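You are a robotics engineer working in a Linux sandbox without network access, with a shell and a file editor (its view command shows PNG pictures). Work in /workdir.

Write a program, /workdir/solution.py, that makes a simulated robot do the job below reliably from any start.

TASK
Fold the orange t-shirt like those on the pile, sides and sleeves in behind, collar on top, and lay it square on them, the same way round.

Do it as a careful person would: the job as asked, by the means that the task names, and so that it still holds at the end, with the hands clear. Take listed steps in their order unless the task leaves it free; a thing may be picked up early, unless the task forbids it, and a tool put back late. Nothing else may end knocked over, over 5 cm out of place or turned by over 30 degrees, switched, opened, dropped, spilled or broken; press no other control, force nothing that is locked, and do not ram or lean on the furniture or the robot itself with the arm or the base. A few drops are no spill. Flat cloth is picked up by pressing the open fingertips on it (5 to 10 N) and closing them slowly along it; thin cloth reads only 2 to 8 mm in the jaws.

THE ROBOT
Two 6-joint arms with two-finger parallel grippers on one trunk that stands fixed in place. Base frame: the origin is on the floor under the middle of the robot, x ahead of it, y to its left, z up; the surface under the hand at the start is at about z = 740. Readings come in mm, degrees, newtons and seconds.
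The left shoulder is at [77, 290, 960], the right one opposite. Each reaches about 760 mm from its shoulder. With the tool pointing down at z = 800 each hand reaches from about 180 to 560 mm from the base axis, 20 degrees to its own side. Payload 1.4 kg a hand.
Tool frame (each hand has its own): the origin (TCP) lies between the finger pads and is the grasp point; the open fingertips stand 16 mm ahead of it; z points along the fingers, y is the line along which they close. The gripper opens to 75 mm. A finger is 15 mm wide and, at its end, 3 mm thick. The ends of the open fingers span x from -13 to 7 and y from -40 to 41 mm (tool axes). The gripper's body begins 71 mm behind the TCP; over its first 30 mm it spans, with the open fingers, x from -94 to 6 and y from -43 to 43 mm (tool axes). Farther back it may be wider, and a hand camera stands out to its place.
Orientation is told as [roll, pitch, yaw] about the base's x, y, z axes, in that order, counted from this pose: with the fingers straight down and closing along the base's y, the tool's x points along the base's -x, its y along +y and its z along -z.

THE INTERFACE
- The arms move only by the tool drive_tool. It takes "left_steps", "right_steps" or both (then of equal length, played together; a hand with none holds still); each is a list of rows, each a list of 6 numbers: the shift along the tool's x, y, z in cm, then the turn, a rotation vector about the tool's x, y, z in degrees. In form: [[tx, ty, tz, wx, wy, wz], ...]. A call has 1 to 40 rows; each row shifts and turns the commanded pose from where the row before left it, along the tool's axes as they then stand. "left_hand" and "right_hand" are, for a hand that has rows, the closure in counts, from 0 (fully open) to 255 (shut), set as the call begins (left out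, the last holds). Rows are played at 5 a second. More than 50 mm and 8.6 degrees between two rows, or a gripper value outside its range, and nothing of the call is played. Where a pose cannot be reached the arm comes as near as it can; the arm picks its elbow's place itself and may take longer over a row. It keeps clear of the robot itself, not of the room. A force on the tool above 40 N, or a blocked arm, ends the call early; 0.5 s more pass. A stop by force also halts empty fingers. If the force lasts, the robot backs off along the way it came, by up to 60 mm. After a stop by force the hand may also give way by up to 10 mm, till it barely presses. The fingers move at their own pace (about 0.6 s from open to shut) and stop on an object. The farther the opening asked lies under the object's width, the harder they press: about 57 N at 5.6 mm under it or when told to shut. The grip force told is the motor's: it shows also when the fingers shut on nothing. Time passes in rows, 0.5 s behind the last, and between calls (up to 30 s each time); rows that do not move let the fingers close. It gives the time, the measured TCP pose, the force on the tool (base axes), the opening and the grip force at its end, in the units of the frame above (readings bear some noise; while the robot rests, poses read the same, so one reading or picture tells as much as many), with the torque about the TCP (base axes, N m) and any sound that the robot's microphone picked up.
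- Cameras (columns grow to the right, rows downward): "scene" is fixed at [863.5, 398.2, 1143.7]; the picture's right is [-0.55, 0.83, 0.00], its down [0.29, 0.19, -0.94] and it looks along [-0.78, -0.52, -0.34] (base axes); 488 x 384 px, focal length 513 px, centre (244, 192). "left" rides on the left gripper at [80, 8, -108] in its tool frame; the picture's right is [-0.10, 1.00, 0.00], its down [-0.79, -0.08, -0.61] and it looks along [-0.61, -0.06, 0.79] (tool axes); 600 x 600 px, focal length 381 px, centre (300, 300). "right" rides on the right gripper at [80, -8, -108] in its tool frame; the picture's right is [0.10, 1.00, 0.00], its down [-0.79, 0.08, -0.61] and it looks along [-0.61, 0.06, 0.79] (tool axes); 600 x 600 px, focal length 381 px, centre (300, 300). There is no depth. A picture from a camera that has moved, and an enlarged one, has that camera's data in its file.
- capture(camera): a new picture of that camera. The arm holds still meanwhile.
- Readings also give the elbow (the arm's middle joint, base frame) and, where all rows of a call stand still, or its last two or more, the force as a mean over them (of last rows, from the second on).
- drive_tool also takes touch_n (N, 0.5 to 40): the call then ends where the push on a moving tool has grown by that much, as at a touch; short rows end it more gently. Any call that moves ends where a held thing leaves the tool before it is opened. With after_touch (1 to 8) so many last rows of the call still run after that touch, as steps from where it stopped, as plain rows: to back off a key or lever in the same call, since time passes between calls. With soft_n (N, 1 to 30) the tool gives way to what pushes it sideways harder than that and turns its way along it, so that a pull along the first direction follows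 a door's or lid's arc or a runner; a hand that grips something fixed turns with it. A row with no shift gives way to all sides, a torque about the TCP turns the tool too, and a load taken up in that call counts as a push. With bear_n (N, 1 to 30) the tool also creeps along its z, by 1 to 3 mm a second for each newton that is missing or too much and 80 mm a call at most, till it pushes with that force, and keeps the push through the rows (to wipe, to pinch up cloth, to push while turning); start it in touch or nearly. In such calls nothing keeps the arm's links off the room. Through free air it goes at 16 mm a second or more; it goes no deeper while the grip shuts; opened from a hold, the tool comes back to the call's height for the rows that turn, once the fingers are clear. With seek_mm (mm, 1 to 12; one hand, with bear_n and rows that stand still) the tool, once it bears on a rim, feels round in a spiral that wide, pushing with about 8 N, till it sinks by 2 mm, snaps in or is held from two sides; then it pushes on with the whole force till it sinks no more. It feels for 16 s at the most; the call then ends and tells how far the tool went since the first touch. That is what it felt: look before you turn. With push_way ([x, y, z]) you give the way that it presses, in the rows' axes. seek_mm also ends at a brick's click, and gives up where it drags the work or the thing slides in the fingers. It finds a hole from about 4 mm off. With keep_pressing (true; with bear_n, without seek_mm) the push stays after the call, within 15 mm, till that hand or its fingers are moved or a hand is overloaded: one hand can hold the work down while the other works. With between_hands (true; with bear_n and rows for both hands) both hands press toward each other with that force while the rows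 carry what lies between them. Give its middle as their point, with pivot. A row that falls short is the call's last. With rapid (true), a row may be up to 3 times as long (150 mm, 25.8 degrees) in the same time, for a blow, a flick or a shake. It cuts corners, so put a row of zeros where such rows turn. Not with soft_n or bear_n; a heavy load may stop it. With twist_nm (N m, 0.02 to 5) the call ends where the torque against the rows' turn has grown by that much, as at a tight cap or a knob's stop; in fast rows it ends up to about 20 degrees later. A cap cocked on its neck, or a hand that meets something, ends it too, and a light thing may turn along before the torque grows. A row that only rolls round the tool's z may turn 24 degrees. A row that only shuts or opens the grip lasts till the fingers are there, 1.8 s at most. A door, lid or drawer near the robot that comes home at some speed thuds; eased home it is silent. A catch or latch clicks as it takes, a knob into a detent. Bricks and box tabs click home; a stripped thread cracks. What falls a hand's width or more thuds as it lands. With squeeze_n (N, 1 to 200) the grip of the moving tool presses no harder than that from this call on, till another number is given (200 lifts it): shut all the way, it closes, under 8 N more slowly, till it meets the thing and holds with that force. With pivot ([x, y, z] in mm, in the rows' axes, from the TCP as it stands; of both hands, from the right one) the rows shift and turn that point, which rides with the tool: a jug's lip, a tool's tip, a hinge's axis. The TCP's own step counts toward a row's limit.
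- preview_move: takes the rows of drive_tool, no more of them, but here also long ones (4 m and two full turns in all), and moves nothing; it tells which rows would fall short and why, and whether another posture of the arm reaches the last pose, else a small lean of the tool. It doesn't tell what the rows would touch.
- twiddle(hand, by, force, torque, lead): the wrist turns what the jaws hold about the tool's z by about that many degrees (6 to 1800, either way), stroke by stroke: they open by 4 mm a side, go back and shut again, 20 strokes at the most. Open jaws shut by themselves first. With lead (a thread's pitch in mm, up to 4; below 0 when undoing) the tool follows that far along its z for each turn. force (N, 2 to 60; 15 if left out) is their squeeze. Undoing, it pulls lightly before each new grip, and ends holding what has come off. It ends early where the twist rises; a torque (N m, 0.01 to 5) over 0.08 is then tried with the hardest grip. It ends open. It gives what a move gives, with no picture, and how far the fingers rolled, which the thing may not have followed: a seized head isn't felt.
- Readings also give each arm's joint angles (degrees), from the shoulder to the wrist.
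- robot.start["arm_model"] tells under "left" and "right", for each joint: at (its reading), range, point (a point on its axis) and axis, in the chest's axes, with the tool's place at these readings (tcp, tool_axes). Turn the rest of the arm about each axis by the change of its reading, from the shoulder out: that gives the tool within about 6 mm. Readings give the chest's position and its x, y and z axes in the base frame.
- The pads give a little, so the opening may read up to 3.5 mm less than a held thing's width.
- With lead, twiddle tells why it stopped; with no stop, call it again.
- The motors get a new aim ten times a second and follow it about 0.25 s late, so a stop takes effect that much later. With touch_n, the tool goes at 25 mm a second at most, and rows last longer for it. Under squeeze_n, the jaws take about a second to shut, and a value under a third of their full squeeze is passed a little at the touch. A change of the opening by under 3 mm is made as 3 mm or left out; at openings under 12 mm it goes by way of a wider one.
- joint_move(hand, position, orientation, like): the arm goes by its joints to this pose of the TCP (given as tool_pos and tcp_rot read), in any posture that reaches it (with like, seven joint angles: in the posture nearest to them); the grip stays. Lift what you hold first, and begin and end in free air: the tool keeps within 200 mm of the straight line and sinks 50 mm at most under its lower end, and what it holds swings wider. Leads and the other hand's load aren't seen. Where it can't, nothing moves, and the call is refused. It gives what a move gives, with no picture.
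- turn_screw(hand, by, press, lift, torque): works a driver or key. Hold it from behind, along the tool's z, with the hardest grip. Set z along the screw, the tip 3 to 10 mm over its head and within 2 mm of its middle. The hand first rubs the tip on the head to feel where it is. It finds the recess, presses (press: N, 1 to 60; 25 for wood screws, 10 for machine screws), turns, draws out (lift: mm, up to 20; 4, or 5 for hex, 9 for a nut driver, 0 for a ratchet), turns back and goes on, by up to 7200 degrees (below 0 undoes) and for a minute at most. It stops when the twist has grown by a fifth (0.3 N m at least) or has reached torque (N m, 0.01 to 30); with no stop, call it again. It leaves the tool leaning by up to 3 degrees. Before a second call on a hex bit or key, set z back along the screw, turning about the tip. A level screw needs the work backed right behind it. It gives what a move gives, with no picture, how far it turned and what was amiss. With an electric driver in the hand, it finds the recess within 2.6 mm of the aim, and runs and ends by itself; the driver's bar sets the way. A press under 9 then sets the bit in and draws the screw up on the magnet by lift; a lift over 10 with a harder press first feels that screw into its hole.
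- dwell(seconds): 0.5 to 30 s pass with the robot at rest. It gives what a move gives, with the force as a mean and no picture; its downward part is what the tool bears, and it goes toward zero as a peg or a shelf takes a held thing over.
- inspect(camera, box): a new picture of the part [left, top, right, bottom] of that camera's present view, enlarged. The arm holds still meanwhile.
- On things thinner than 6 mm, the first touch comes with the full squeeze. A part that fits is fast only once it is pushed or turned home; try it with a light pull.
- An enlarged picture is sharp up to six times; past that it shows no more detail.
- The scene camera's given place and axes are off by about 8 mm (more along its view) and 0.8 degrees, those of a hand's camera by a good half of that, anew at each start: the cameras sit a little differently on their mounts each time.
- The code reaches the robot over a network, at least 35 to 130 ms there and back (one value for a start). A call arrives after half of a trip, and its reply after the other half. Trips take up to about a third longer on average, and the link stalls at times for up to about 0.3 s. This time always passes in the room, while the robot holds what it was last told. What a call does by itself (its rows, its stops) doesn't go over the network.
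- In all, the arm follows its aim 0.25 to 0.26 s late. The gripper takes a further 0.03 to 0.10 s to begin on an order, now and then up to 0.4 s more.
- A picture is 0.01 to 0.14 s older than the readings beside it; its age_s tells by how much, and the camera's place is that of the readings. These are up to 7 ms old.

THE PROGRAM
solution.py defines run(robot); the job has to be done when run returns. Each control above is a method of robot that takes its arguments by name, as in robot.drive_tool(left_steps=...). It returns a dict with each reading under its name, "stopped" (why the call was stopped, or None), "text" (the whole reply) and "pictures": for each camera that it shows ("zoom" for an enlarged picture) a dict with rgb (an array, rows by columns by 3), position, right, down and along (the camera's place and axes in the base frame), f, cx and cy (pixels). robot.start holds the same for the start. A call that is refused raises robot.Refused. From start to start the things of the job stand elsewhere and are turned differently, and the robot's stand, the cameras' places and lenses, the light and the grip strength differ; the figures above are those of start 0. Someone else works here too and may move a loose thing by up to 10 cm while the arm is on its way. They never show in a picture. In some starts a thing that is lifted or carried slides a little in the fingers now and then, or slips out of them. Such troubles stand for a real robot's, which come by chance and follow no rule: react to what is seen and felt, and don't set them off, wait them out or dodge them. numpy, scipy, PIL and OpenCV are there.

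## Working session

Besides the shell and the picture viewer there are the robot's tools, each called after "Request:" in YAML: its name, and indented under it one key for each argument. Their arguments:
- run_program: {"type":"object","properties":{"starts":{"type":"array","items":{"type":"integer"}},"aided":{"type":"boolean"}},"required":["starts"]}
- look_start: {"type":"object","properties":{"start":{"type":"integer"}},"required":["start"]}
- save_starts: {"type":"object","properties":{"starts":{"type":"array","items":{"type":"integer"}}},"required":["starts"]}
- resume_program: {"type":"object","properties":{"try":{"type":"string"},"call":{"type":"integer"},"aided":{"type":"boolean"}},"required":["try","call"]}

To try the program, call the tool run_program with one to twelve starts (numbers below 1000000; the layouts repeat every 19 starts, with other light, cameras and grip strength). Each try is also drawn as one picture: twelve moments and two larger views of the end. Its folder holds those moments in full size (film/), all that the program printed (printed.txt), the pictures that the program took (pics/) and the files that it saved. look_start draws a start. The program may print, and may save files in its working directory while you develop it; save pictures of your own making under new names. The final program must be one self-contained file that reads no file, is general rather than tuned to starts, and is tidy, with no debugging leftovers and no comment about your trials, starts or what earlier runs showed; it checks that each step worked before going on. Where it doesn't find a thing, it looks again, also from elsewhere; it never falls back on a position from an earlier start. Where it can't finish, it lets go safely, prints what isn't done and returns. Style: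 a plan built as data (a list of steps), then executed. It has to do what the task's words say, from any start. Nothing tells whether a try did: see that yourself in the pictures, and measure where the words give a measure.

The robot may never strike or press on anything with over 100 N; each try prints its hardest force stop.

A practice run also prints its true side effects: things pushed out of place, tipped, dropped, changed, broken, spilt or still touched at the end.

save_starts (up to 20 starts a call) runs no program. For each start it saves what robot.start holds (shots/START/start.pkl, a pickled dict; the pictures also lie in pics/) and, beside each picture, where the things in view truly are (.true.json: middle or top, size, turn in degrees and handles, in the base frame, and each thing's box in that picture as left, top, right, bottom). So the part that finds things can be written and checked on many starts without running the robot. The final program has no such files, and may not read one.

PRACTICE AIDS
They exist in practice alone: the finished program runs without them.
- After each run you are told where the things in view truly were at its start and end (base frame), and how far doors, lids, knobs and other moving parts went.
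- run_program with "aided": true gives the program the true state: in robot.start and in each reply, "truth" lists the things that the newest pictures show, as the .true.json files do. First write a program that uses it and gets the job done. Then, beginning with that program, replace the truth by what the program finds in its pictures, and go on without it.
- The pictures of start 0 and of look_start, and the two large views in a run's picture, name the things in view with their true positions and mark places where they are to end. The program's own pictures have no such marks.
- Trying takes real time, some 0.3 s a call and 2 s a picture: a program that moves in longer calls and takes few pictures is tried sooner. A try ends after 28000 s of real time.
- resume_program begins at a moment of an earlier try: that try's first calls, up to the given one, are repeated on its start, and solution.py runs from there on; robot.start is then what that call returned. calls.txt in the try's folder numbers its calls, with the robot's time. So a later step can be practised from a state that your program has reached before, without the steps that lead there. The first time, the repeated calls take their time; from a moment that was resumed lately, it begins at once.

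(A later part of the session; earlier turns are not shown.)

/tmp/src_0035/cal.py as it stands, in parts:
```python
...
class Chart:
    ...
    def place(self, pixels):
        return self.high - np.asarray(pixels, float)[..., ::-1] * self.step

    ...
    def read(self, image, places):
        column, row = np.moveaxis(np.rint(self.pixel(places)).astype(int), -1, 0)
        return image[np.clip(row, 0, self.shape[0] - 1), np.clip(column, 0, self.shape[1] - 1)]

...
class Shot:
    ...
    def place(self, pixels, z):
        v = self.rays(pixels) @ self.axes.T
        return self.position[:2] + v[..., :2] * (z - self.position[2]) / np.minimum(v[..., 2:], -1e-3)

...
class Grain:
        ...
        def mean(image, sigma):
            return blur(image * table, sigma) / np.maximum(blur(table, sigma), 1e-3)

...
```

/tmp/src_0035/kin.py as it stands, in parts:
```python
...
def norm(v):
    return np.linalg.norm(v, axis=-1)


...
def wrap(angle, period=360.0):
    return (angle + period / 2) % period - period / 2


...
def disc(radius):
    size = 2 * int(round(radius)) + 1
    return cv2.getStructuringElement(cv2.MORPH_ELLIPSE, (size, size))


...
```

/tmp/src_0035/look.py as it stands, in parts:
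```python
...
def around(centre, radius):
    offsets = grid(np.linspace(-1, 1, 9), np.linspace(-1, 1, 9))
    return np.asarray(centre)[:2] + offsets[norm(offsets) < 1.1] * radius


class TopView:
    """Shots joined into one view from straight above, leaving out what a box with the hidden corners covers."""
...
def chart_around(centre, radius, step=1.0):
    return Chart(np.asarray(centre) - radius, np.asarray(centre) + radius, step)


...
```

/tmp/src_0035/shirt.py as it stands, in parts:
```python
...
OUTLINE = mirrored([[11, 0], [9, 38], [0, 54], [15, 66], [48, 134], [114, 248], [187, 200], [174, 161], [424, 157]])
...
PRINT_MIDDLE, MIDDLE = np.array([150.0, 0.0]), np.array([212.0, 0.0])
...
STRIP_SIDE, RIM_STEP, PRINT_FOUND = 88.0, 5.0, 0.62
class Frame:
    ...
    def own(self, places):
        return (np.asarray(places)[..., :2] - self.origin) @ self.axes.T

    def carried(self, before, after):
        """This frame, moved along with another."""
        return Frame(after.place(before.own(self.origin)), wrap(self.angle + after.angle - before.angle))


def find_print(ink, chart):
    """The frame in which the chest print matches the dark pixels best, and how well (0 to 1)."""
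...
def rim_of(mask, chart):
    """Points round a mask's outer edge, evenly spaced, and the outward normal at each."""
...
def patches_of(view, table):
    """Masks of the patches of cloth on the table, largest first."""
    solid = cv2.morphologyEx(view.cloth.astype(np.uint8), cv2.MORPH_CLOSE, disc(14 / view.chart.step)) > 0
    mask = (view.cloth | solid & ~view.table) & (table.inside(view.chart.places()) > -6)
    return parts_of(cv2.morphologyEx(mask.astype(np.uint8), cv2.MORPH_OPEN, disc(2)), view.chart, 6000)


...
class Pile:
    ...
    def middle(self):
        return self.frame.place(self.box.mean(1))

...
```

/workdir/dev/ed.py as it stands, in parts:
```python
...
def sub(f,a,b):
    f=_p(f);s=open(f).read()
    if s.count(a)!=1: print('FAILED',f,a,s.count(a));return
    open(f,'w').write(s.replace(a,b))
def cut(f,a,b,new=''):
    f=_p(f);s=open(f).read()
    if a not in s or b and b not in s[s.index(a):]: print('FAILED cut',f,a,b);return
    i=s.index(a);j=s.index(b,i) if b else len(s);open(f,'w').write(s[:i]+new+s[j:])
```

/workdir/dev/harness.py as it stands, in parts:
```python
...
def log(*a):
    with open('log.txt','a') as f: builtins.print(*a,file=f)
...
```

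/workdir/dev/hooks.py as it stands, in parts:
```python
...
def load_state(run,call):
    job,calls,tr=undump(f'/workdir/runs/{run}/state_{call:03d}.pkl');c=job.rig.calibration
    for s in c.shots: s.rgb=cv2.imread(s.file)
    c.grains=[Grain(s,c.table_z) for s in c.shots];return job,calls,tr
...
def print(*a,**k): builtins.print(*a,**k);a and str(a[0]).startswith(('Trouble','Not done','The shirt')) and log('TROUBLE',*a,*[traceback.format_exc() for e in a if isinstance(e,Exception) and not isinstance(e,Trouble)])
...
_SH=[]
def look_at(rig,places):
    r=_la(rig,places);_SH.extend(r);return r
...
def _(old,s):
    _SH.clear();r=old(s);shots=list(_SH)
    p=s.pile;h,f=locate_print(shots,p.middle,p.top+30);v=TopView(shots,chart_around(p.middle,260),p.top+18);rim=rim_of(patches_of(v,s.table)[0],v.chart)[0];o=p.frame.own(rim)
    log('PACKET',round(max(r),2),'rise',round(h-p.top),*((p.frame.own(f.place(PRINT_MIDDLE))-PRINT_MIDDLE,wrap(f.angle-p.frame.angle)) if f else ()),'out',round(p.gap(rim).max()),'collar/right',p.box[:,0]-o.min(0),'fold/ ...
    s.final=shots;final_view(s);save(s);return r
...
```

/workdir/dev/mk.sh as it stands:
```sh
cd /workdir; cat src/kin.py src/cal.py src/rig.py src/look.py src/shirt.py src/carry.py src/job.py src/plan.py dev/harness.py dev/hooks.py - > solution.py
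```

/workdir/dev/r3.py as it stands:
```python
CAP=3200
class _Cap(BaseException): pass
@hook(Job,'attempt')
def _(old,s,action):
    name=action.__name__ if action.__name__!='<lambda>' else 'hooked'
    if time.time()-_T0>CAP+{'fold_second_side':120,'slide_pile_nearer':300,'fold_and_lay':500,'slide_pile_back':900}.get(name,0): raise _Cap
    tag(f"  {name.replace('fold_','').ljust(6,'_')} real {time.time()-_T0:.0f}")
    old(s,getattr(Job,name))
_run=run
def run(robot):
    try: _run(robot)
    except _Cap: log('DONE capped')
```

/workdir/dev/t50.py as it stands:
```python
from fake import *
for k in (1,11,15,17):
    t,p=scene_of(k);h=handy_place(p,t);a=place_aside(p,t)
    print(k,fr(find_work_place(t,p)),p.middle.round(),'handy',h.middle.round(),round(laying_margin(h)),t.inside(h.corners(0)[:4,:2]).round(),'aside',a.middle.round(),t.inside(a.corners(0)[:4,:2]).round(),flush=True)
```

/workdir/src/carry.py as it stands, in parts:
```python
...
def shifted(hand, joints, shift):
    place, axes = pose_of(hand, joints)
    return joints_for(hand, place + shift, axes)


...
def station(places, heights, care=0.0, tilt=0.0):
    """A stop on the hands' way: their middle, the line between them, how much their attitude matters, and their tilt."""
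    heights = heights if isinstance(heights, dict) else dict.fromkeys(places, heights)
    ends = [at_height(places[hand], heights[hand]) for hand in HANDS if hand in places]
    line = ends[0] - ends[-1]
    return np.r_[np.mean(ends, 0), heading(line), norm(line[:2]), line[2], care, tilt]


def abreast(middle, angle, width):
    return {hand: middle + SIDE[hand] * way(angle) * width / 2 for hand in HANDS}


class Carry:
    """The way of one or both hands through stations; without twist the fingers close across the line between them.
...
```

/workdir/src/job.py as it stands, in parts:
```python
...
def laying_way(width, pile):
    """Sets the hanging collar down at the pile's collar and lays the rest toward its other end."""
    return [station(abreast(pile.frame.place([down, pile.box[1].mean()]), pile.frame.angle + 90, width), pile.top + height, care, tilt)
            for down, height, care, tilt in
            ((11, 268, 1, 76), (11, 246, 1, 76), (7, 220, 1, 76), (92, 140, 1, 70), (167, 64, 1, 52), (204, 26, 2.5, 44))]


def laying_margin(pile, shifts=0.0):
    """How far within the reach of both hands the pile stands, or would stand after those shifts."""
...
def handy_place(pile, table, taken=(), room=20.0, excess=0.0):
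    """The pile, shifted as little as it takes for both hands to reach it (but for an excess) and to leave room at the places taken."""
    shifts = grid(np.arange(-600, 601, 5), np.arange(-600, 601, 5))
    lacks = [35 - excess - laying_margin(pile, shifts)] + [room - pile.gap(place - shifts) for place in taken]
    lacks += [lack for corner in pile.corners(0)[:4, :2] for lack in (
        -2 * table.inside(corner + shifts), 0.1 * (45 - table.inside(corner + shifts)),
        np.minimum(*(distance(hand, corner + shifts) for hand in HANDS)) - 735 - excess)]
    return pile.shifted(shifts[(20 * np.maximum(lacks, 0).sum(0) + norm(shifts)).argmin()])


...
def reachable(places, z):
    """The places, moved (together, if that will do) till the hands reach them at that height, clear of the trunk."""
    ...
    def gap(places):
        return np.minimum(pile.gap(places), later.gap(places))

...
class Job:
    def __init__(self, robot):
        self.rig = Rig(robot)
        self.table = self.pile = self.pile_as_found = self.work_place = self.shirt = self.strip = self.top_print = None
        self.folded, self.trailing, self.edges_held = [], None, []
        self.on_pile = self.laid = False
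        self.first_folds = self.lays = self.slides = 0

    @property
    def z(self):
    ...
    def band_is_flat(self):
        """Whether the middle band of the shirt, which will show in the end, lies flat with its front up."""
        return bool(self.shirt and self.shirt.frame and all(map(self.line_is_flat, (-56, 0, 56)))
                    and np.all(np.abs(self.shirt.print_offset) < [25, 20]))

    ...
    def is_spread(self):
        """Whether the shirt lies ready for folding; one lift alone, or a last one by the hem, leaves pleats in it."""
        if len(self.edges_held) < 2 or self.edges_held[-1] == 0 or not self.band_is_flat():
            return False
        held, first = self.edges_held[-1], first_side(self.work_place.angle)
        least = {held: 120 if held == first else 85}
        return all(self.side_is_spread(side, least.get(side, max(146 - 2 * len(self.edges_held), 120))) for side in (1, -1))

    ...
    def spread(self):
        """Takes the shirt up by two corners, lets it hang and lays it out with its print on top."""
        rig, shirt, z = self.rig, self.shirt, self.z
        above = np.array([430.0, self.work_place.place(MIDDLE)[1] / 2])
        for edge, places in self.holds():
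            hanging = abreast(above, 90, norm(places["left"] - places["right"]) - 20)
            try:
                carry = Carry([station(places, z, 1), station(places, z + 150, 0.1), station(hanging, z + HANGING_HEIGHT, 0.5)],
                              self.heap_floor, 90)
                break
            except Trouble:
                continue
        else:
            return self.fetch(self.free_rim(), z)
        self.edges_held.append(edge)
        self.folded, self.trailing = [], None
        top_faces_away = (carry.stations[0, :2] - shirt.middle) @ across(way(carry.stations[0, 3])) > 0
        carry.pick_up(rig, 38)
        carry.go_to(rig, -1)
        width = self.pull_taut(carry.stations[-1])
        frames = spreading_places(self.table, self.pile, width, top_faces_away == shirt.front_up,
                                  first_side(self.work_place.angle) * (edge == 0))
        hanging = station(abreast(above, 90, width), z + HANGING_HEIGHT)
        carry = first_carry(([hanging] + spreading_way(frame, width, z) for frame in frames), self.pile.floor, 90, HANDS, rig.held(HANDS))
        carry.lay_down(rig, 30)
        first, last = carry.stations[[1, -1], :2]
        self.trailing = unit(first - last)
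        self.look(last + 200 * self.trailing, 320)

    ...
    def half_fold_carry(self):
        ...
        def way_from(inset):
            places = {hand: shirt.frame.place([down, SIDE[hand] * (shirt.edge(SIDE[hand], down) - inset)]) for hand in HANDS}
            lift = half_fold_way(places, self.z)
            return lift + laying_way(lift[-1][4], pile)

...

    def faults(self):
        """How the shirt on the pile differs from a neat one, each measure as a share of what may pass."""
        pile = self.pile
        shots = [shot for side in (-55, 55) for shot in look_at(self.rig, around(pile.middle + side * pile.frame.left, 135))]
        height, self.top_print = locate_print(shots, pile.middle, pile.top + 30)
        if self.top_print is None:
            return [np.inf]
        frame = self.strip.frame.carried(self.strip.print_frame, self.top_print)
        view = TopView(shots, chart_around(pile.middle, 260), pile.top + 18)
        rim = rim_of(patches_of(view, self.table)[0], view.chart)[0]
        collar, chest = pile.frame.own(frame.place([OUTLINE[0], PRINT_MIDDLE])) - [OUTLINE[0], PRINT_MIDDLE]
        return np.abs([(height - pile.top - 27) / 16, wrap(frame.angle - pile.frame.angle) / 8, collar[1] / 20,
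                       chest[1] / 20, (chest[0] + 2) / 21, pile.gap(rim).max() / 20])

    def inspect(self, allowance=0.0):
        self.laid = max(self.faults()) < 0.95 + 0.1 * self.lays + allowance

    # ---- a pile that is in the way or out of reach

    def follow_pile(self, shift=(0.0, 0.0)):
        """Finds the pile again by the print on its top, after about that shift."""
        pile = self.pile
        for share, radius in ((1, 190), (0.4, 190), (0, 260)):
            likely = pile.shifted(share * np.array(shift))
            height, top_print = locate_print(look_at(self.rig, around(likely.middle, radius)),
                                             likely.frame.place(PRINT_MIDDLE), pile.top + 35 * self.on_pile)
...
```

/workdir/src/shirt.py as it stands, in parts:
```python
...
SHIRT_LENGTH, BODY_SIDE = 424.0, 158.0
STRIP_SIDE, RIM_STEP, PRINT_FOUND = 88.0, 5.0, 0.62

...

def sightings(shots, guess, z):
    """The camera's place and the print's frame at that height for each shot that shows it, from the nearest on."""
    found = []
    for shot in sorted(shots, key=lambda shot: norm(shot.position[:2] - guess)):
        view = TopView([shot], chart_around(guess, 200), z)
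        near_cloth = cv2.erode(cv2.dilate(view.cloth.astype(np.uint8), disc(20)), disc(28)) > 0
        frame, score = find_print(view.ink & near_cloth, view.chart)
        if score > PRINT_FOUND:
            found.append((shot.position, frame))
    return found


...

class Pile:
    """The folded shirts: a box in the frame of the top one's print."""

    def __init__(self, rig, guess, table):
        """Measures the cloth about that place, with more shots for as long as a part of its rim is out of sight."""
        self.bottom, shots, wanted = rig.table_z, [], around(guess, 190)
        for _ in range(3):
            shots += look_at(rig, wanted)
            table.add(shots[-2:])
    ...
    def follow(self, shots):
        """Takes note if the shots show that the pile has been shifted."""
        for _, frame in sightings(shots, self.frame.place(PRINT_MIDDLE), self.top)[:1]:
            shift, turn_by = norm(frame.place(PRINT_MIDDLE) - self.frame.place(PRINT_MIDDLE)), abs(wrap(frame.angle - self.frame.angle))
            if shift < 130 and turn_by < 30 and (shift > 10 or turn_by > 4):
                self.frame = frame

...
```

View /workdir/pics/b.png

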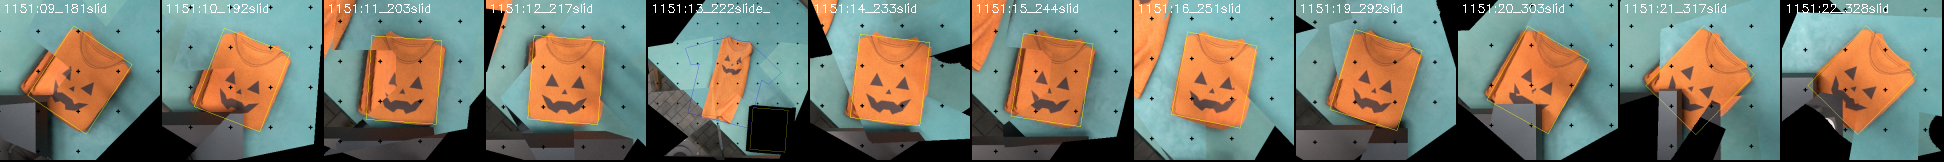

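View /workdir/pics/a.png

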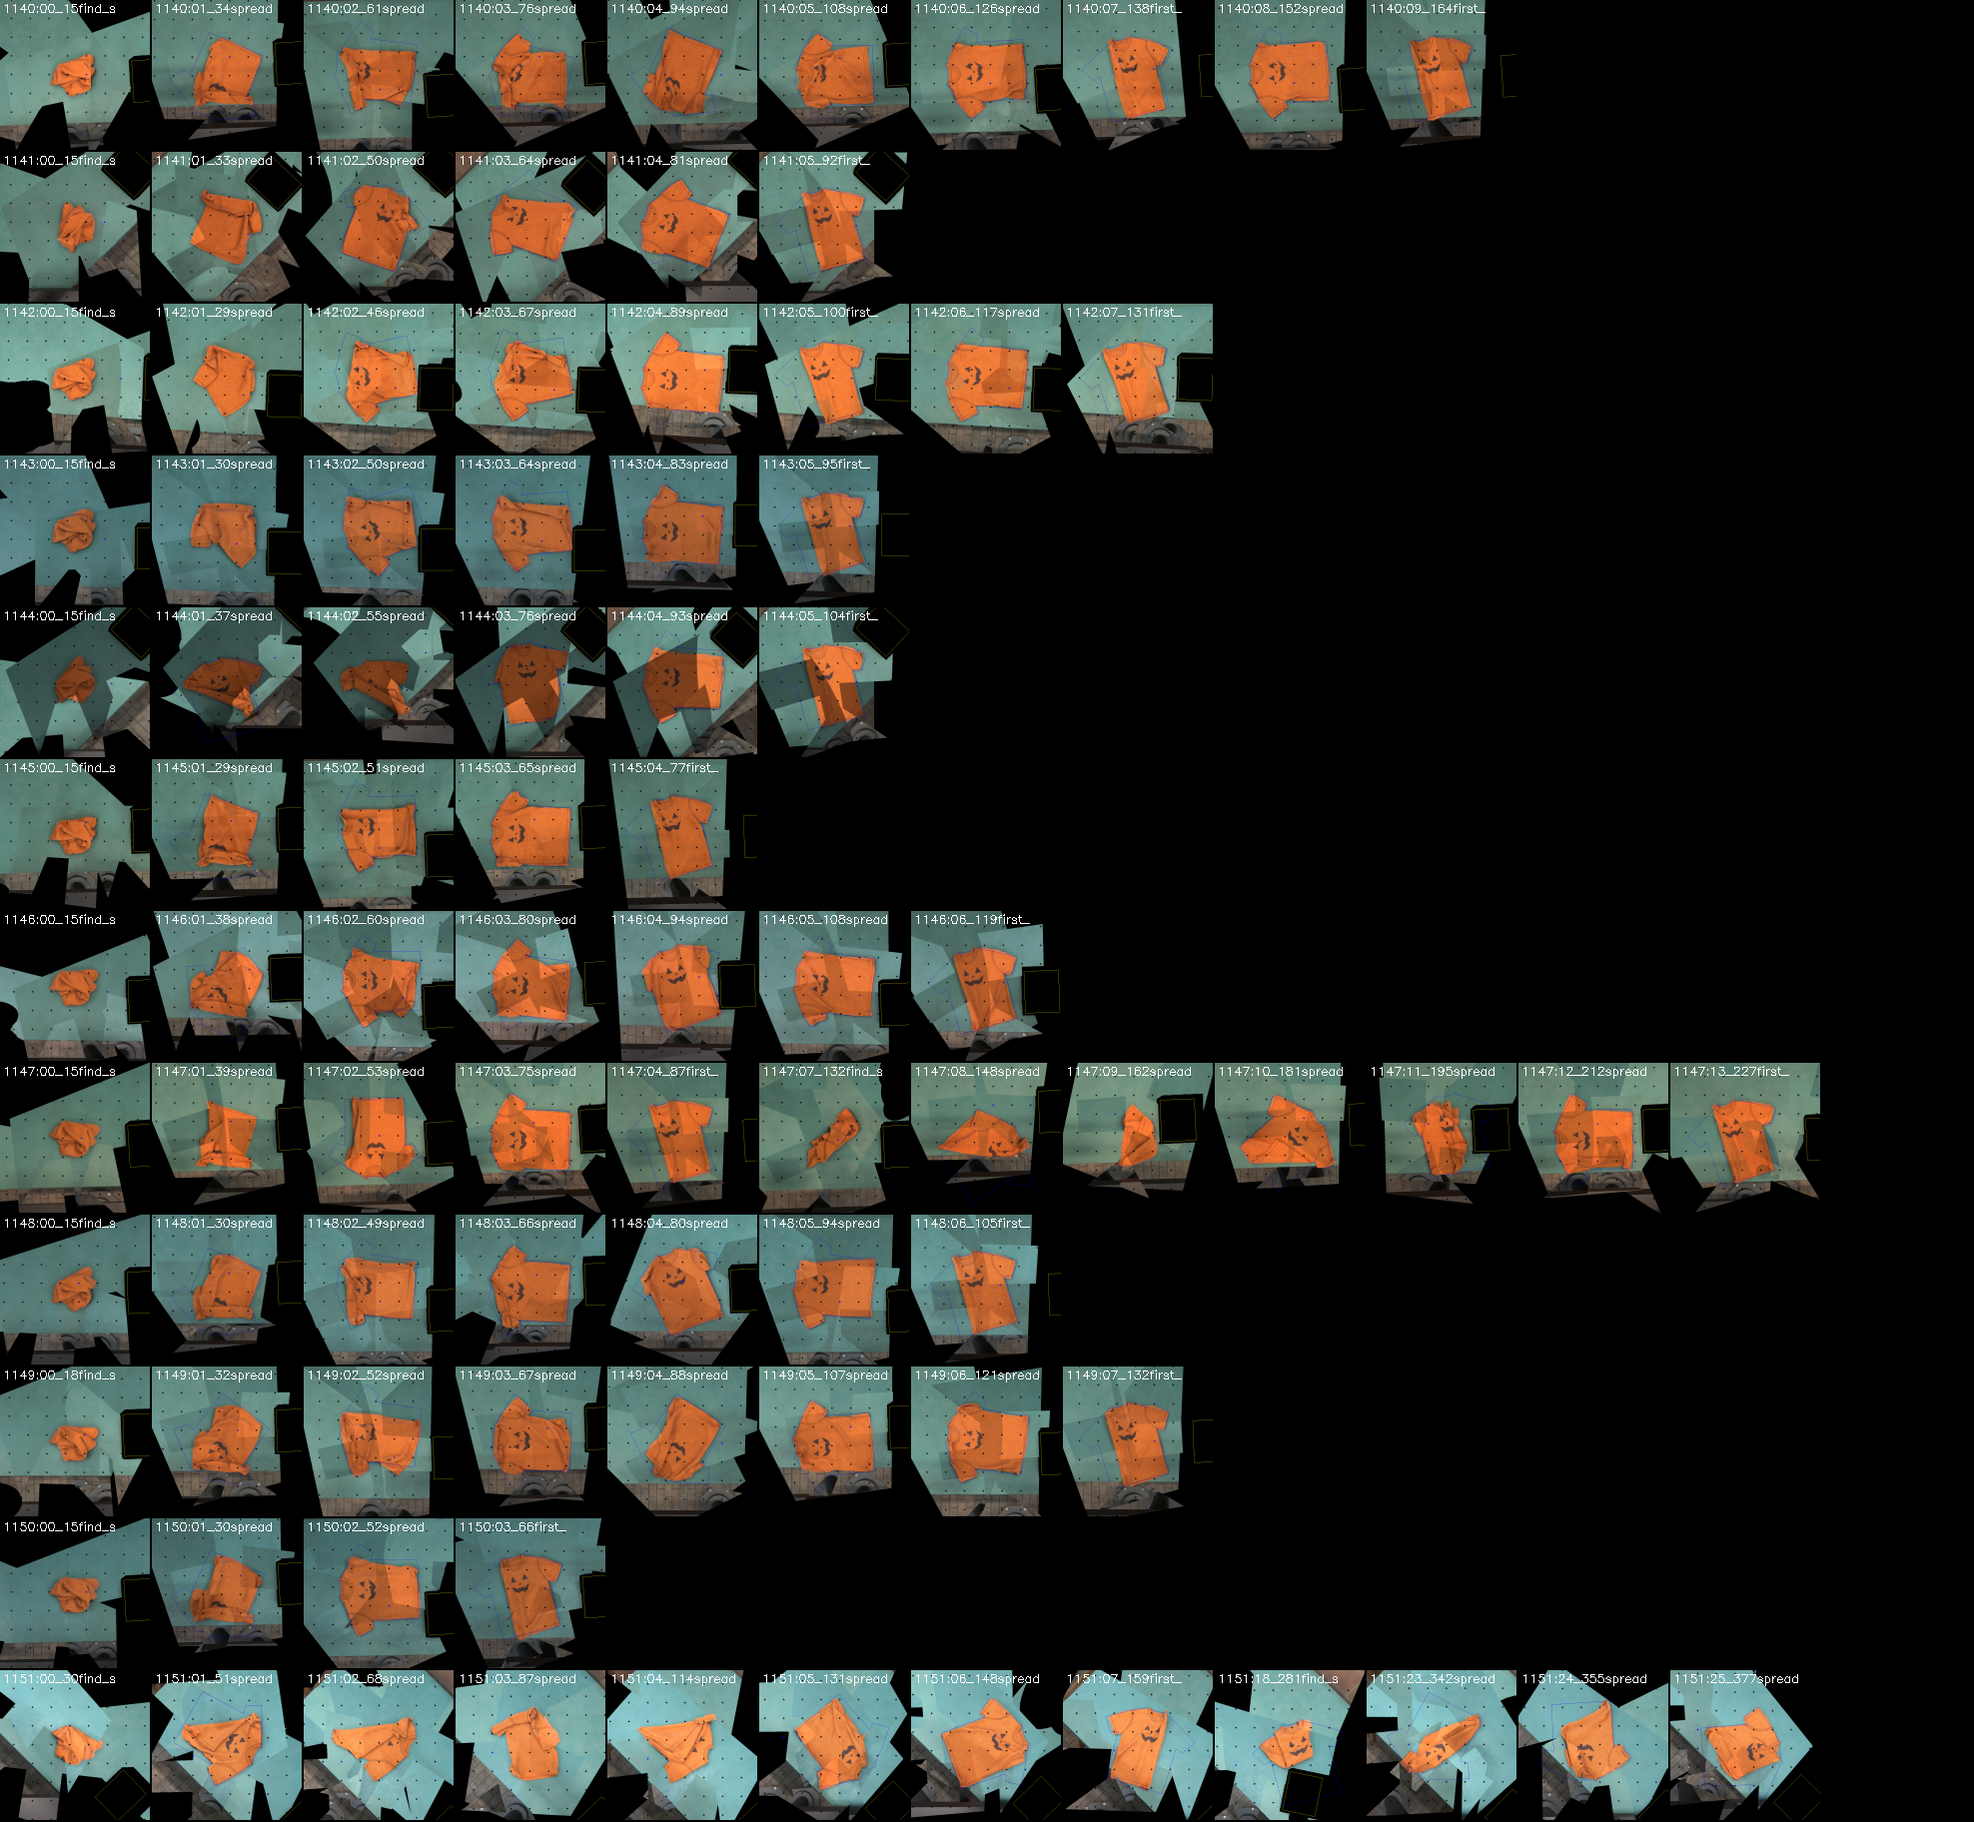

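```bash
cd /workdir; python3 - <<'E'
import glob,re
for d in sorted(sum([glob.glob(f'runs/{a}*') for a in '034 035 036 037 038 039 040 041 046'.split()],[])):
    o=[]
    for l in open(d+'/log.txt'):
        if l.startswith('LOOK'):
            t=l.split()[2];m=re.search(r'held (\[.*?\]|\S+)',l)
            o.append((m[1].strip('[]').replace('None','N').replace('np.int64','') if m else '?') if t=='spread' else t[:3].upper())
        if l.startswith('PACKET'): o.append('=> '+re.sub(' +',' ',l[7:45].strip())+' |')
    if any('=>' in x for x in o): print(d[5:8],d.split('start')[1],*o)
E
```

```text
034 1007 FIN N -1 1 FIR SEC => True rise 34 [ 3.3 -9.1] -8.0 out 22 c | FIN N 0
034 1008 FIN N 1 -1 0 1 -1 FIR SEC => True rise 45 [-8.8 -9.5] -2.5 out 19 c |
034 1010 FIN N N FIR SEC => True rise 31 [-22.5 -11.5] 5.5 out 19 | FIN 1
034 1013 FIN N -1 1 FIR SEC => False rise 35 [ 20.7 -25.2] -19.0 out | FIN
034 1016 FIN N -1 1 FIR SEC => True rise 31 [-22.1 2.7] 0.5 out 25 | FIN
034 1019 FIN N -1 1 FIR SEC => True rise 36 [-20.1 -8.6] -6.5 out 19 | FIN
034 1023 FIN N -1 FIR 1 -1 FIR SEC => True rise 37 [ 8.2 22.5] 11.5 out 19 c |
034 1025 FIN N -1 FIR SEC => True rise 36 [-18.7 -8.8] -1.5 out 27 | FIN
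035 1026 FIN N -1 FIR 1 -1 FIR SEC => 1.05 rise 37 [ 8.5 -7.1] -0.5 out 21 c |
035 1027 FIN N N 1 -1 0 1 FIR SEC => 1.03 rise 38 [-2.2 7.7] -2.5 out 21 c |
035 1028 FIN N N FIR SEC => 1.41 rise 33 [-23.3 -25.1] 2.0 out 28 |
035 1029 FIN N N FIR SEC => 0.78 rise 39 [-21.2 -0.8] -6.0 out 15 |
035 1030 FIN N 1 -1 0 N -1 1 FIR SEC => 1.9 rise 54 [-4.6 29.3] 3.0 out 38 col |
035 1031 FIN N -1 1 FIR SEC => 0.91 rise 39 [ -5.2 -13.4] -2.0 out 7 |
035 1033 FIN N -1 FIR SEC => 1.22 rise 33 [-14.1 -15.9] -3.5 out 12 |
035 1035 FIN N -1 1 0 -1 1 FIR SEC => 0.71 rise 38 [-14.7 5.7] -2.0 out 9 |
035 1036 FIN N -1 FIR SEC => 1.42 rise 38 [ -5.6 -18.7] -4.0 out 15 |
035 1043 FIN N -1 1 FIR SEC => 1.32 rise 45 [4.9 4.9] -7.0 out 26 col |
038 1045 FIN N -1 1 FIR SEC => 0.9 rise 38 [ 0.9 -4.6] -6.5 out 18 co |
038 1046 FIN N N FIR FIR SEC => 0.86 rise 41 [-1.7 -9.2] -2.5 out 17 c |
038 1048 FIN N N -1 1 FIR SEC => 0.78 rise 32 [-0. -2.6] -1.0 out 11 c |
038 1049 FIN N 1 N -1 FIR SEC => 0.76 rise 37 [-6.8 -7.2] -2.5 out 15 c |
038 1055 FIN N -1 FIR SEC => 1.18 rise 46 [14.2 1.1] 0.5 out 11 co | FIN N
038 1062 FIN N -1 FIR SEC AND -1 1 FIR SEC => 1.31 rise 40 [ 6.8 -0.2] -3.0 out 26 c |
039 1064 FIN N -1 1 0 -1 1 FIR SEC => 1.0 rise 36 [ 8.8 -0.2] 2.0 out 16 col | FIN
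039 1065 FIN N N FIR FIR SEC => 1.03 rise 37 [ 2.5 -9.9] -4.5 out 21 c | => 0.84 rise 36 [ 2.4 -9.8] -4.5 out 15 c |
039 1066 FIN N N -1 1 FIR -1 1 FIR SEC => 0.79 rise 37 [-19.1 17.5] 0.0 out 16 |
039 1074 FIN N -1 FIR SEC => 1.6 rise 41 [10.3 -5.2] 8.0 out 18 col | FIN N N N 0
039 1080 FIN N -1 1 0 -1 FIR SEC => 0.53 rise 34 [-9.2 -8.1] 2.5 out 11 co |
040 1085 FIN N N N FIR -1 1 FIR SEC => 0.57 rise 35 [-8.5 -1.1] -5.5 out 10 c |
040 1087 FIN N N -1 1 0 -1 1 FIR SEC => 1.24 rise 35 [ 9. -20.4] -7.0 out 23 | FIN N N N N FIR
040 1093 FIN N -1 1 0 -1 FIR SEC => 0.62 rise 37 [-5.8 -0.2] 1.5 out 12 co |
040 1100 FIN N -1 1 FIR -1 1 FIR -1 1 FIR -1 1 FIR SEC => 1.1 rise 40 [10.9 -8.2] -6.0 out 22 co | => 1.23 rise 40 [10.6 -8.4] -7.0 out 25 c |
041 1103 FIN N N FIR FIR SEC => 0.7 rise 35 [5.3 0.1] -6.5 out 14 coll | => 0.85 rise 34 [4.4 0.3] -6.5 out 17 col |
041 1106 FIN N 1 N -1 1 0 -1 FIR SEC => 1.02 rise 39 [10.5 -9.8] -6.5 out 20 c | => 1.15 rise 40 [14. -8.9] -6.5 out 23 c |
041 1113 FIN N -1 1 0 -1 FIR SEC SLI SLI SLI SLI SLI => 5.24 rise 31 [ 20.4 -15.5] -26.0 out 1 | FIN SLI SLI SLI SLI SLI SLI SLI SLI SLI SLI SLI SLI
041 1117 FIN  0 0 N 1 N -1 FIR SEC => 1.01 rise 33 [-16. -5.] -6.0 out 20 c | => 1.42 rise 34 [-15. -5.] -6.0 out 28 c |
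041 1119 FIN N -1 1 0 -1 1 0 -1 FIR SEC => 1.05 rise 39 [12.8 14.1] 4.0 out 21 co | FIN N N
046 1140 FIN N -1 1 0 1 -1 FIR -1 FIR SEC => 0.52 rise 35 [-8.6 -4.4] 2.0 out 8 col |
046 1141 FIN N N -1 1 FIR SEC => 0.59 rise 36 [-10.6 -10.1] 0.5 out 12 | => 0.6 rise 37 [ -9.5 -11.3] 0.5 out 8 co |
046 1142 FIN N N -1 1 FIR -1 FIR SEC => 0.6 rise 37 [-14.8 -2.6] 1.5 out 10 c |
046 1143 FIN N N -1 1 FIR SEC => 0.42 rise 33 [-15.3 5.5] -0.5 out 8 |
046 1144 FIN N 1 N -1 FIR SEC => 0.88 rise 30 [-3.9 1.5] -5.5 out 18 c | => 1.07 rise 31 [-4.7 1.6] -5.5 out 21 c |
046 1145 FIN N -1 1 FIR SEC => 0.76 rise 39 [-17.6 -12.7] -5.5 out 12 |
046 1146 FIN N -1 1 0 -1 FIR SEC => 0.76 rise 38 [-15.3 4. ] -2.0 out 15 |
046 1147 FIN N N 1 FIR SEC => 1.14 rise 31 [-9.7 14.7] -1.5 out 23 c | FIN N 0 N 0 1 FIR SEC => 1.12 rise 37 [-15.4 21.9] -3.5 out 22 |
046 1148 FIN N -1 1 0 -1 FIR SEC => 0.94 rise 39 [-17.1 -3.8] -2.5 out 19 |
046 1149 FIN N -1 1 0 1 -1 FIR SEC => 0.61 rise 37 [-0.1 -9.1] -3.5 out 12 c |
046 1150 FIN N -1 FIR SEC => 0.88 rise 41 [9.2 1.9] 3.5 out 12 coll |
046 1151 FIN N 1 N N N -1 FIR SEC SLI => 1.42 rise 30 [ 0.3 12.7] -0.5 out 28 c | FIN  0 -1
```

```bash
cd /workdir; python3 - <<'E'
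exec(open('dev/ed.py').read())
sub('job','''        """Whether the shirt lies ready for folding; one lift alone, or a last one by the hem, leaves pleats in it."""
        if len(self.edges_held) < 2 or self.edges_held[-1] == 0 or not self.band_is_flat():
''','''        """Whether the shirt lies ready for folding; too few lifts, or a last one by the hem, leave pleats in it."""
        from_heap = self.edges_held[:1] == [None]
        if len(self.edges_held) < 2 + from_heap or self.edges_held[-1] == 0 or not self.band_is_flat():
''')
sub('job','''        self.folded, self.trailing = [], None
        Carry([station(reachable({hand: spot}''','''        self.folded, self.trailing, self.edges_held = [], None, []
        Carry([station(reachable({hand: spot}''')
sub('job','''    return [station(abreast(pile.frame.place([down, pile.box[1].mean()]), pile.frame.angle + 90, width), pile.top + height, care, tilt)
            for down, height, care, tilt in
''','''    slant = 0.02 * np.sign(pile.middle[1])        # the hand that reaches across draws the cloth its way
    return [station(abreast(pile.frame.place([down, pile.box[1].mean() + slant * down]), pile.frame.angle + 90, width),
                    pile.top + height, care, tilt) for down, height, care, tilt in
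''')
sub('job','''    lacks = [35 - excess - laying_margin(pile, shifts)] + [room - pile.gap(place - shifts) for place in taken]
''','''    margin = laying_margin(pile, shifts) + excess
    lacks = [35 - margin, 0.1 * (70 - margin)] + [room - pile.gap(place - shifts) for place in taken]
''')
sub('job','''        self.first_folds = self.lays = self.slides = 0
''','''        self.first_folds = self.lays = self.slides = 0
        self.lay_shift = np.zeros(2)
''')
sub('job','laying_way(lift[-1][4], pile)','laying_way(lift[-1][4], pile.shifted(self.lay_shift @ pile.frame.axes))')
cut('job','    def faults(self):','    # ---- a pile that','''    def faults(self):
        """How far the chest of the shirt on the pile is off its place, and its faults, each as a share of what may pass."""
        pile = self.pile
        shots = [shot for side in (-55, 55) for shot in look_at(self.rig, around(pile.middle + side * pile.frame.left, 135))]
        height, self.top_print = locate_print(shots, pile.middle, pile.top + 30)
        if self.top_print is None:
            return np.zeros(2), [np.inf]
        frame = self.strip.frame.carried(self.strip.print_frame, self.top_print)
        view = TopView(shots, chart_around(pile.middle, 260), pile.top + 18)
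        rim = rim_of(patches_of(view, self.table)[0], view.chart)[0]
        collar, chest = pile.frame.own(frame.place([OUTLINE[0], PRINT_MIDDLE])) - [OUTLINE[0], PRINT_MIDDLE - [3, 0]]
        smoothness = max(sight.score for sight in sightings(shots, pile.middle, height))
        return chest, np.abs([(height - pile.top - 27) / 15, wrap(frame.angle - pile.frame.angle) / 7, collar[1] / 17,
                              *chest / 15, pile.gap(rim).max() / 17, (PRINT_SMOOTH / smoothness) ** 3])

    def inspect(self, allowance=0.0):
        """Judges the shirt on the pile, more mildly the more work it has taken, and corrects the aim for another time."""
        offset, faults = self.faults()
        self.laid = max(faults) < 0.9 + 0.1 * self.lays + 0.02 * self.slides + allowance
        self.lay_shift -= np.clip(offset / 2, -7, 7) * (max(faults) < 2)

''')
sub('shirt','STRIP_SIDE, RIM_STEP, PRINT_FOUND = 88.0, 5.0, 0.62','STRIP_SIDE, RIM_STEP = 88.0, 5.0\nPRINT_FOUND, PRINT_SMOOTH = 0.62, 0.91            # how well the print must match')
cut('shirt','def sightings(','class Pile:','''Sighting = collections.namedtuple("Sighting", "lens frame score")


def sightings(shots, guess, z):
    """The print at that height in each shot that shows it, from the nearest on."""
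    found = []
    for shot in sorted(shots, key=lambda shot: norm(shot.position[:2] - guess)):
        view = TopView([shot], chart_around(guess, 200), z)
        near_cloth = cv2.erode(cv2.dilate(view.cloth.astype(np.uint8), disc(20)), disc(28)) > 0
        found.append(Sighting(shot.position, *find_print(view.ink & near_cloth, view.chart)))
    return [sight for sight in found if sight.score > PRINT_FOUND]


def locate_print(shots, guess, z):
    """The height near z at which the lines of sight to a print meet, and its frame there (None if none is seen)."""
    found = sightings(shots, guess, z)
    for _ in range(2):
        if len(found) > 1:
            spots = np.array([sight.frame.place(PRINT_MIDDLE) for sight in found])
            lenses = np.array([sight.lens for sight in found])
            slants = (lenses[:, :2] - spots) / (lenses[:, 2:] - z)
            slants -= slants.mean(0)
            z -= (slants * spots).sum() / ((slants ** 2).sum() + 0.01)
            found = sightings(shots, guess, z)
    return z, found[0].frame if found else None


''')
sub('shirt','for _, frame in sightings(shots, self.frame','for _, frame, _ in sightings(shots, self.frame')
sub('dev/hooks.py',"log('PACKET',round(max(r),2),","log('PACKET',round(max(r[1]),2),'chest',r[0],'faults',*[f'{x:.2f}' for x in r[1]],")
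E
cd dev; sh mk.sh </dev/null; python3 t50.py; python3 t43.py 041_start1113:33 046_start1151:30 041_start1117:18 040_start1087:15 040_start1100:15; head -30 ../src/kin.py
```

```text
1 [490 140]@16 [ 789. -134.] handy [ 619. -104.] 67 [273. 270.  49.  45.] aside [ 789. -134.] [372. 369. 148. 144.]
11 [ 520 -140]@-16 [ 148. -577.] handy [ 368. -287.] 40 [317. 314.  93.  89.] aside [ 148. -577.] [367. 363. 142. 139.]
15 [480 180]@16 [612. 113.] handy [547.  68.] 70 [289. 285.  65.  61.] aside [ 702. -147.] [247. 243.  22.  19.]
17 [460 110]@24 [ 718. -205.] handy [ 613. -105.] 71 [370. 366. 143. 140.] aside [ 718. -205.] [373. 370. 147. 143.]
041_start1113 home [ 129.4 -566.8] aside [ 129.4 -566.8] work [ 520 -140]@-24
  sleeve gap [751.9 783.5]
  goal [ 349.4 -316.8] 20
    push r [  64. -674.  745.  -40.   43.] -> [ 184. -504.] -41 margin -80 0.0
  goal [ 354.4 -309.4] 27
    push r [ 126. -615.  745.  -29.   35.] -> [ 238. -443.] -35 margin -34 0.0
  goal [ 363.2 -307.6] 34
    push r [ 192. -559.  745.  -19.   43.] -> [ 285. -376.] -29 margin -45 0.0
  goal [ 375.2 -300.7] 44
    push r [ 206. -469.  745.    9.   43.] -> [ 348. -321.] -25 margin 19 0.0
  lay ['<the hands would wring the cloth or meet each other>', '35', '34', '33'] gap 56.0
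    push r [ 460. -239.  745.  -37.   35.] -> [ 294. -382.] -31 margin -36 0.0
    push r [ 399. -303.  745.  -42.   43.] -> [ 239. -443.] -37 margin -36 0.0
    push r [ 338. -365.  745.  -58.   43.] -> [ 184. -505.] -42 margin -82 0.0
    push r [ 276. -424.  745.  -86.   43.] -> [ 130. -566.] -45 margin -134 0.0
046_start1151 home [ 126.4 -567.6] aside [ 126.4 -567.6] work [ 520 -140]@-16
  sleeve gap [756.3 785.7]
  goal [ 336.4 -332.6] 13
    push r [  63. -671.  745.  -40.   43.] -> [ 182. -506.] -41 margin -80 0.0
  goal [ 341.8 -330.6] 17
    push r [ 126. -613.  745.  -29.   35.] -> [ 236. -444.] -35 margin -34 0.0
  goal [ 355.7 -324. ] 26
    push r [ 192. -557.  745.  -18.   43.] -> [ 283. -377.] -29 margin -45 0.0
  goal [ 362.7 -316.9] 35
    push r [ 218. -473.  745.  -35.   -9.] -> [ 344. -323.] -22 margin 17 0.0
  lay ['34s', '38', '25', '25'] gap 41.0
    push r [ 450. -241.  745.  -31.   43.] -> [ 289. -385.] -28 margin -38 0.0
    push r [ 388. -305.  745.  -43.   43.] -> [ 234. -447.] -32 margin -40 0.0
    push r [ 337. -373.  745.  -36.   13.] -> [ 179. -508.] -38 margin -77 0.0
    push r [ 276. -435.  745.  -78.   43.] -> [ 128. -566.] -43 margin -129 0.0
041_start1117 home [611.2 109.4] aside [ 701.2 -140.6] work [500 180]@16
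    push l [673. 241. 745.  16.  25.] -> [578.  31.] 46 margin 61 0.0
    push l [505. 130. 745.  35.  18.] -> [628. -38.] 46 margin 49 0.0
    push l [555.  60. 745.  19.  43.] -> [ 677. -107.] 47 margin 20 0.0
    push r [603.  -9. 745.  32.  43.] -> [ 701. -141.] 47 margin -21 0.0
  sleeve gap [ 11.7 -17.5]
  goal [596.2 -40.6] 78
    drag r [ 661. -103.  777.  125.   -5.] -> [596. -41.] 47 margin 78 1.7
  lay ['<the hands would wring the cloth or meet each other>', '52', '44', '42'] gap 23.0
    push r [ 656. -151.  745.   -8.   25.] -> [558.  35.] 48 margin 76 0.0
    push r [474. -78. 745. -40.  13.] -> [607. 104.] 47 margin -4 0.1
040_start1087 home [ 779.8 -140.6] aside [ 779.8 -140.6] work [490 150]@16
  sleeve gap [54.  24.8]
  goal [609.8 -75.6] 81
    drag r [ 694. -149.  775.  120.   -6.] -> [621. -80.] 29 margin 77 3.8
  lay ['<the hands would wring the cloth or meet each other>', '41s', '29', '26'] gap 56.0
    push l [501.  -8. 745.  12.  43.] -> [ 684. -134.] 34 margin 17 0.1
    push r [ 556. -195.  745.  -48.   18.] -> [ 763. -113.] 40 margin -52 0.1
    push r [676. -26. 745.  69.  25.] -> [ 779. -140.] 43 margin -72 0.1
040_start1100 home [ 720.3 -189.3] aside [ 720.3 -189.3] work [460 120]@24
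  sleeve gap [41.3 10.6]
  goal [615.3 -94.3] 71
    drag r [ 678. -153.  776.  120.   -5.] -> [615. -94.] 49 margin 72 2.1
  lay ['58s', '41', '38', '37'] gap 45.0
    push r [524. -14. 743.  33.  43.] -> [ 678. -151.] 49 margin -13 0.1
    push r [587. -72. 743.  37.  43.] -> [ 720. -189.] 50 margin -70 0.0
import collections
import contextlib
import copy
import itertools
import math

import cv2
import numpy as np
from scipy import ndimage
from scipy.spatial import cKDTree
from scipy.spatial.distance import cdist
from scipy.spatial.transform import Rotation

# ---------------------------------------------------------------- geometry (mm, degrees)

UP = np.array([0.0, 0.0, 1.0])


def norm(v):
    return np.linalg.norm(v, axis=-1)


def unit(v):
    v = np.asarray(v, float)
    return v / np.maximum(norm(v), 1e-9)[..., None]


def dot(a, b):
    return (a * b).sum(-1)
```

```bash
cd /workdir; sed -i 's/^CAP=.*/CAP=5000/' dev/r3.py; sh dev/mk.sh < dev/r3.py; python3 -c "import solution"; cd dev; cat > t53.py <<'E'
from fake import *
job,_,_=load_state('046_start1148',140)
look_at=lambda rig,p:(_SH.extend(job.final[:2]),job.final)[1]
save=lambda s:0;final_view=lambda s:0;job.lay_shift=np.zeros(2)
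job.inspect();print(job.laid,job.lay_shift)
import glob
f=sorted(glob.glob('/workdir/runs/046_start1148/state_*'))[-2]
job,_,_=load_state('046_start1148',int(f[-7:-4]));job.lay_shift=np.array([3,-5.]);print(job.pile.middle,job.half_fold_carry().stations)
E
python3 t53.py
```

```text
Traceback (most recent call last):
  File "<string>", line 646, in drive
AttributeError: 'NoneType' object has no attribute 'drive_tool'

During handling of the above exception, another exception occurred:

Traceback (most recent call last):
  File "/workdir/dev/t53.py", line 5, in <module>
    job.inspect();print(job.laid,job.lay_shift)
    ~~~~~~~~~~~^^
  File "<string>", line 1814, in inspect
  File "<string>", line 2021, in <lambda>
  File "<string>", line 2074, in _
  File "<string>", line 1800, in faults
  File "<string>", line 2071, in look_at
  File "<string>", line 763, in look_at
  File "<string>", line 705, in travel
  File "<string>", line 673, in play
  File "<string>", line 648, in drive
AttributeError: 'NoneType' object has no attribute 'Refused'
```

```bash
cd /workdir/dev; sed -i 's/^look_at=/import fake;fake.look_at=/; s/^save=lambda s:0;final_view=/fake.save=lambda s:0;fake.final_view=/; s/(_SH.extend/(fake._SH.extend/' t53.py; python3 t53.py
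```

```text
PACKET 1.11 chest [-3.6  4.6] faults 0.80 0.43 0.16 0.24 0.30 1.11 0.80 rise 38 [-17.1  -3.8] -2.5 out 19 collar/right [ 8.5 18.9] fold/left [ 8.6 10.7]
False [ 1.8 -2.3]
[ 452.  -351.5] [[ 462.2  104.9  739.   104.    97.     0.     6.    44. ]
 [ 462.2  104.9  849.   104.   103.     0.     2.    58. ]
 [ 462.2  104.9 1004.   104.   107.     0.     2.    74. ]
 [ 551.9 -353.2 1043.3   92.   107.     0.     1.    76. ]
 [ 551.9 -353.2 1021.3   92.   107.     0.     1.    76. ]
 [ 555.9 -353.   995.3   92.   107.     0.     1.    76. ]
 [ 471.  -357.7  915.3   92.   107.     0.     1.    70. ]
 [ 396.1 -361.8  839.3   92.   107.     0.     1.    52. ]
 [ 359.2 -363.8  801.3   92.   107.     0.     2.5   44. ]]
```

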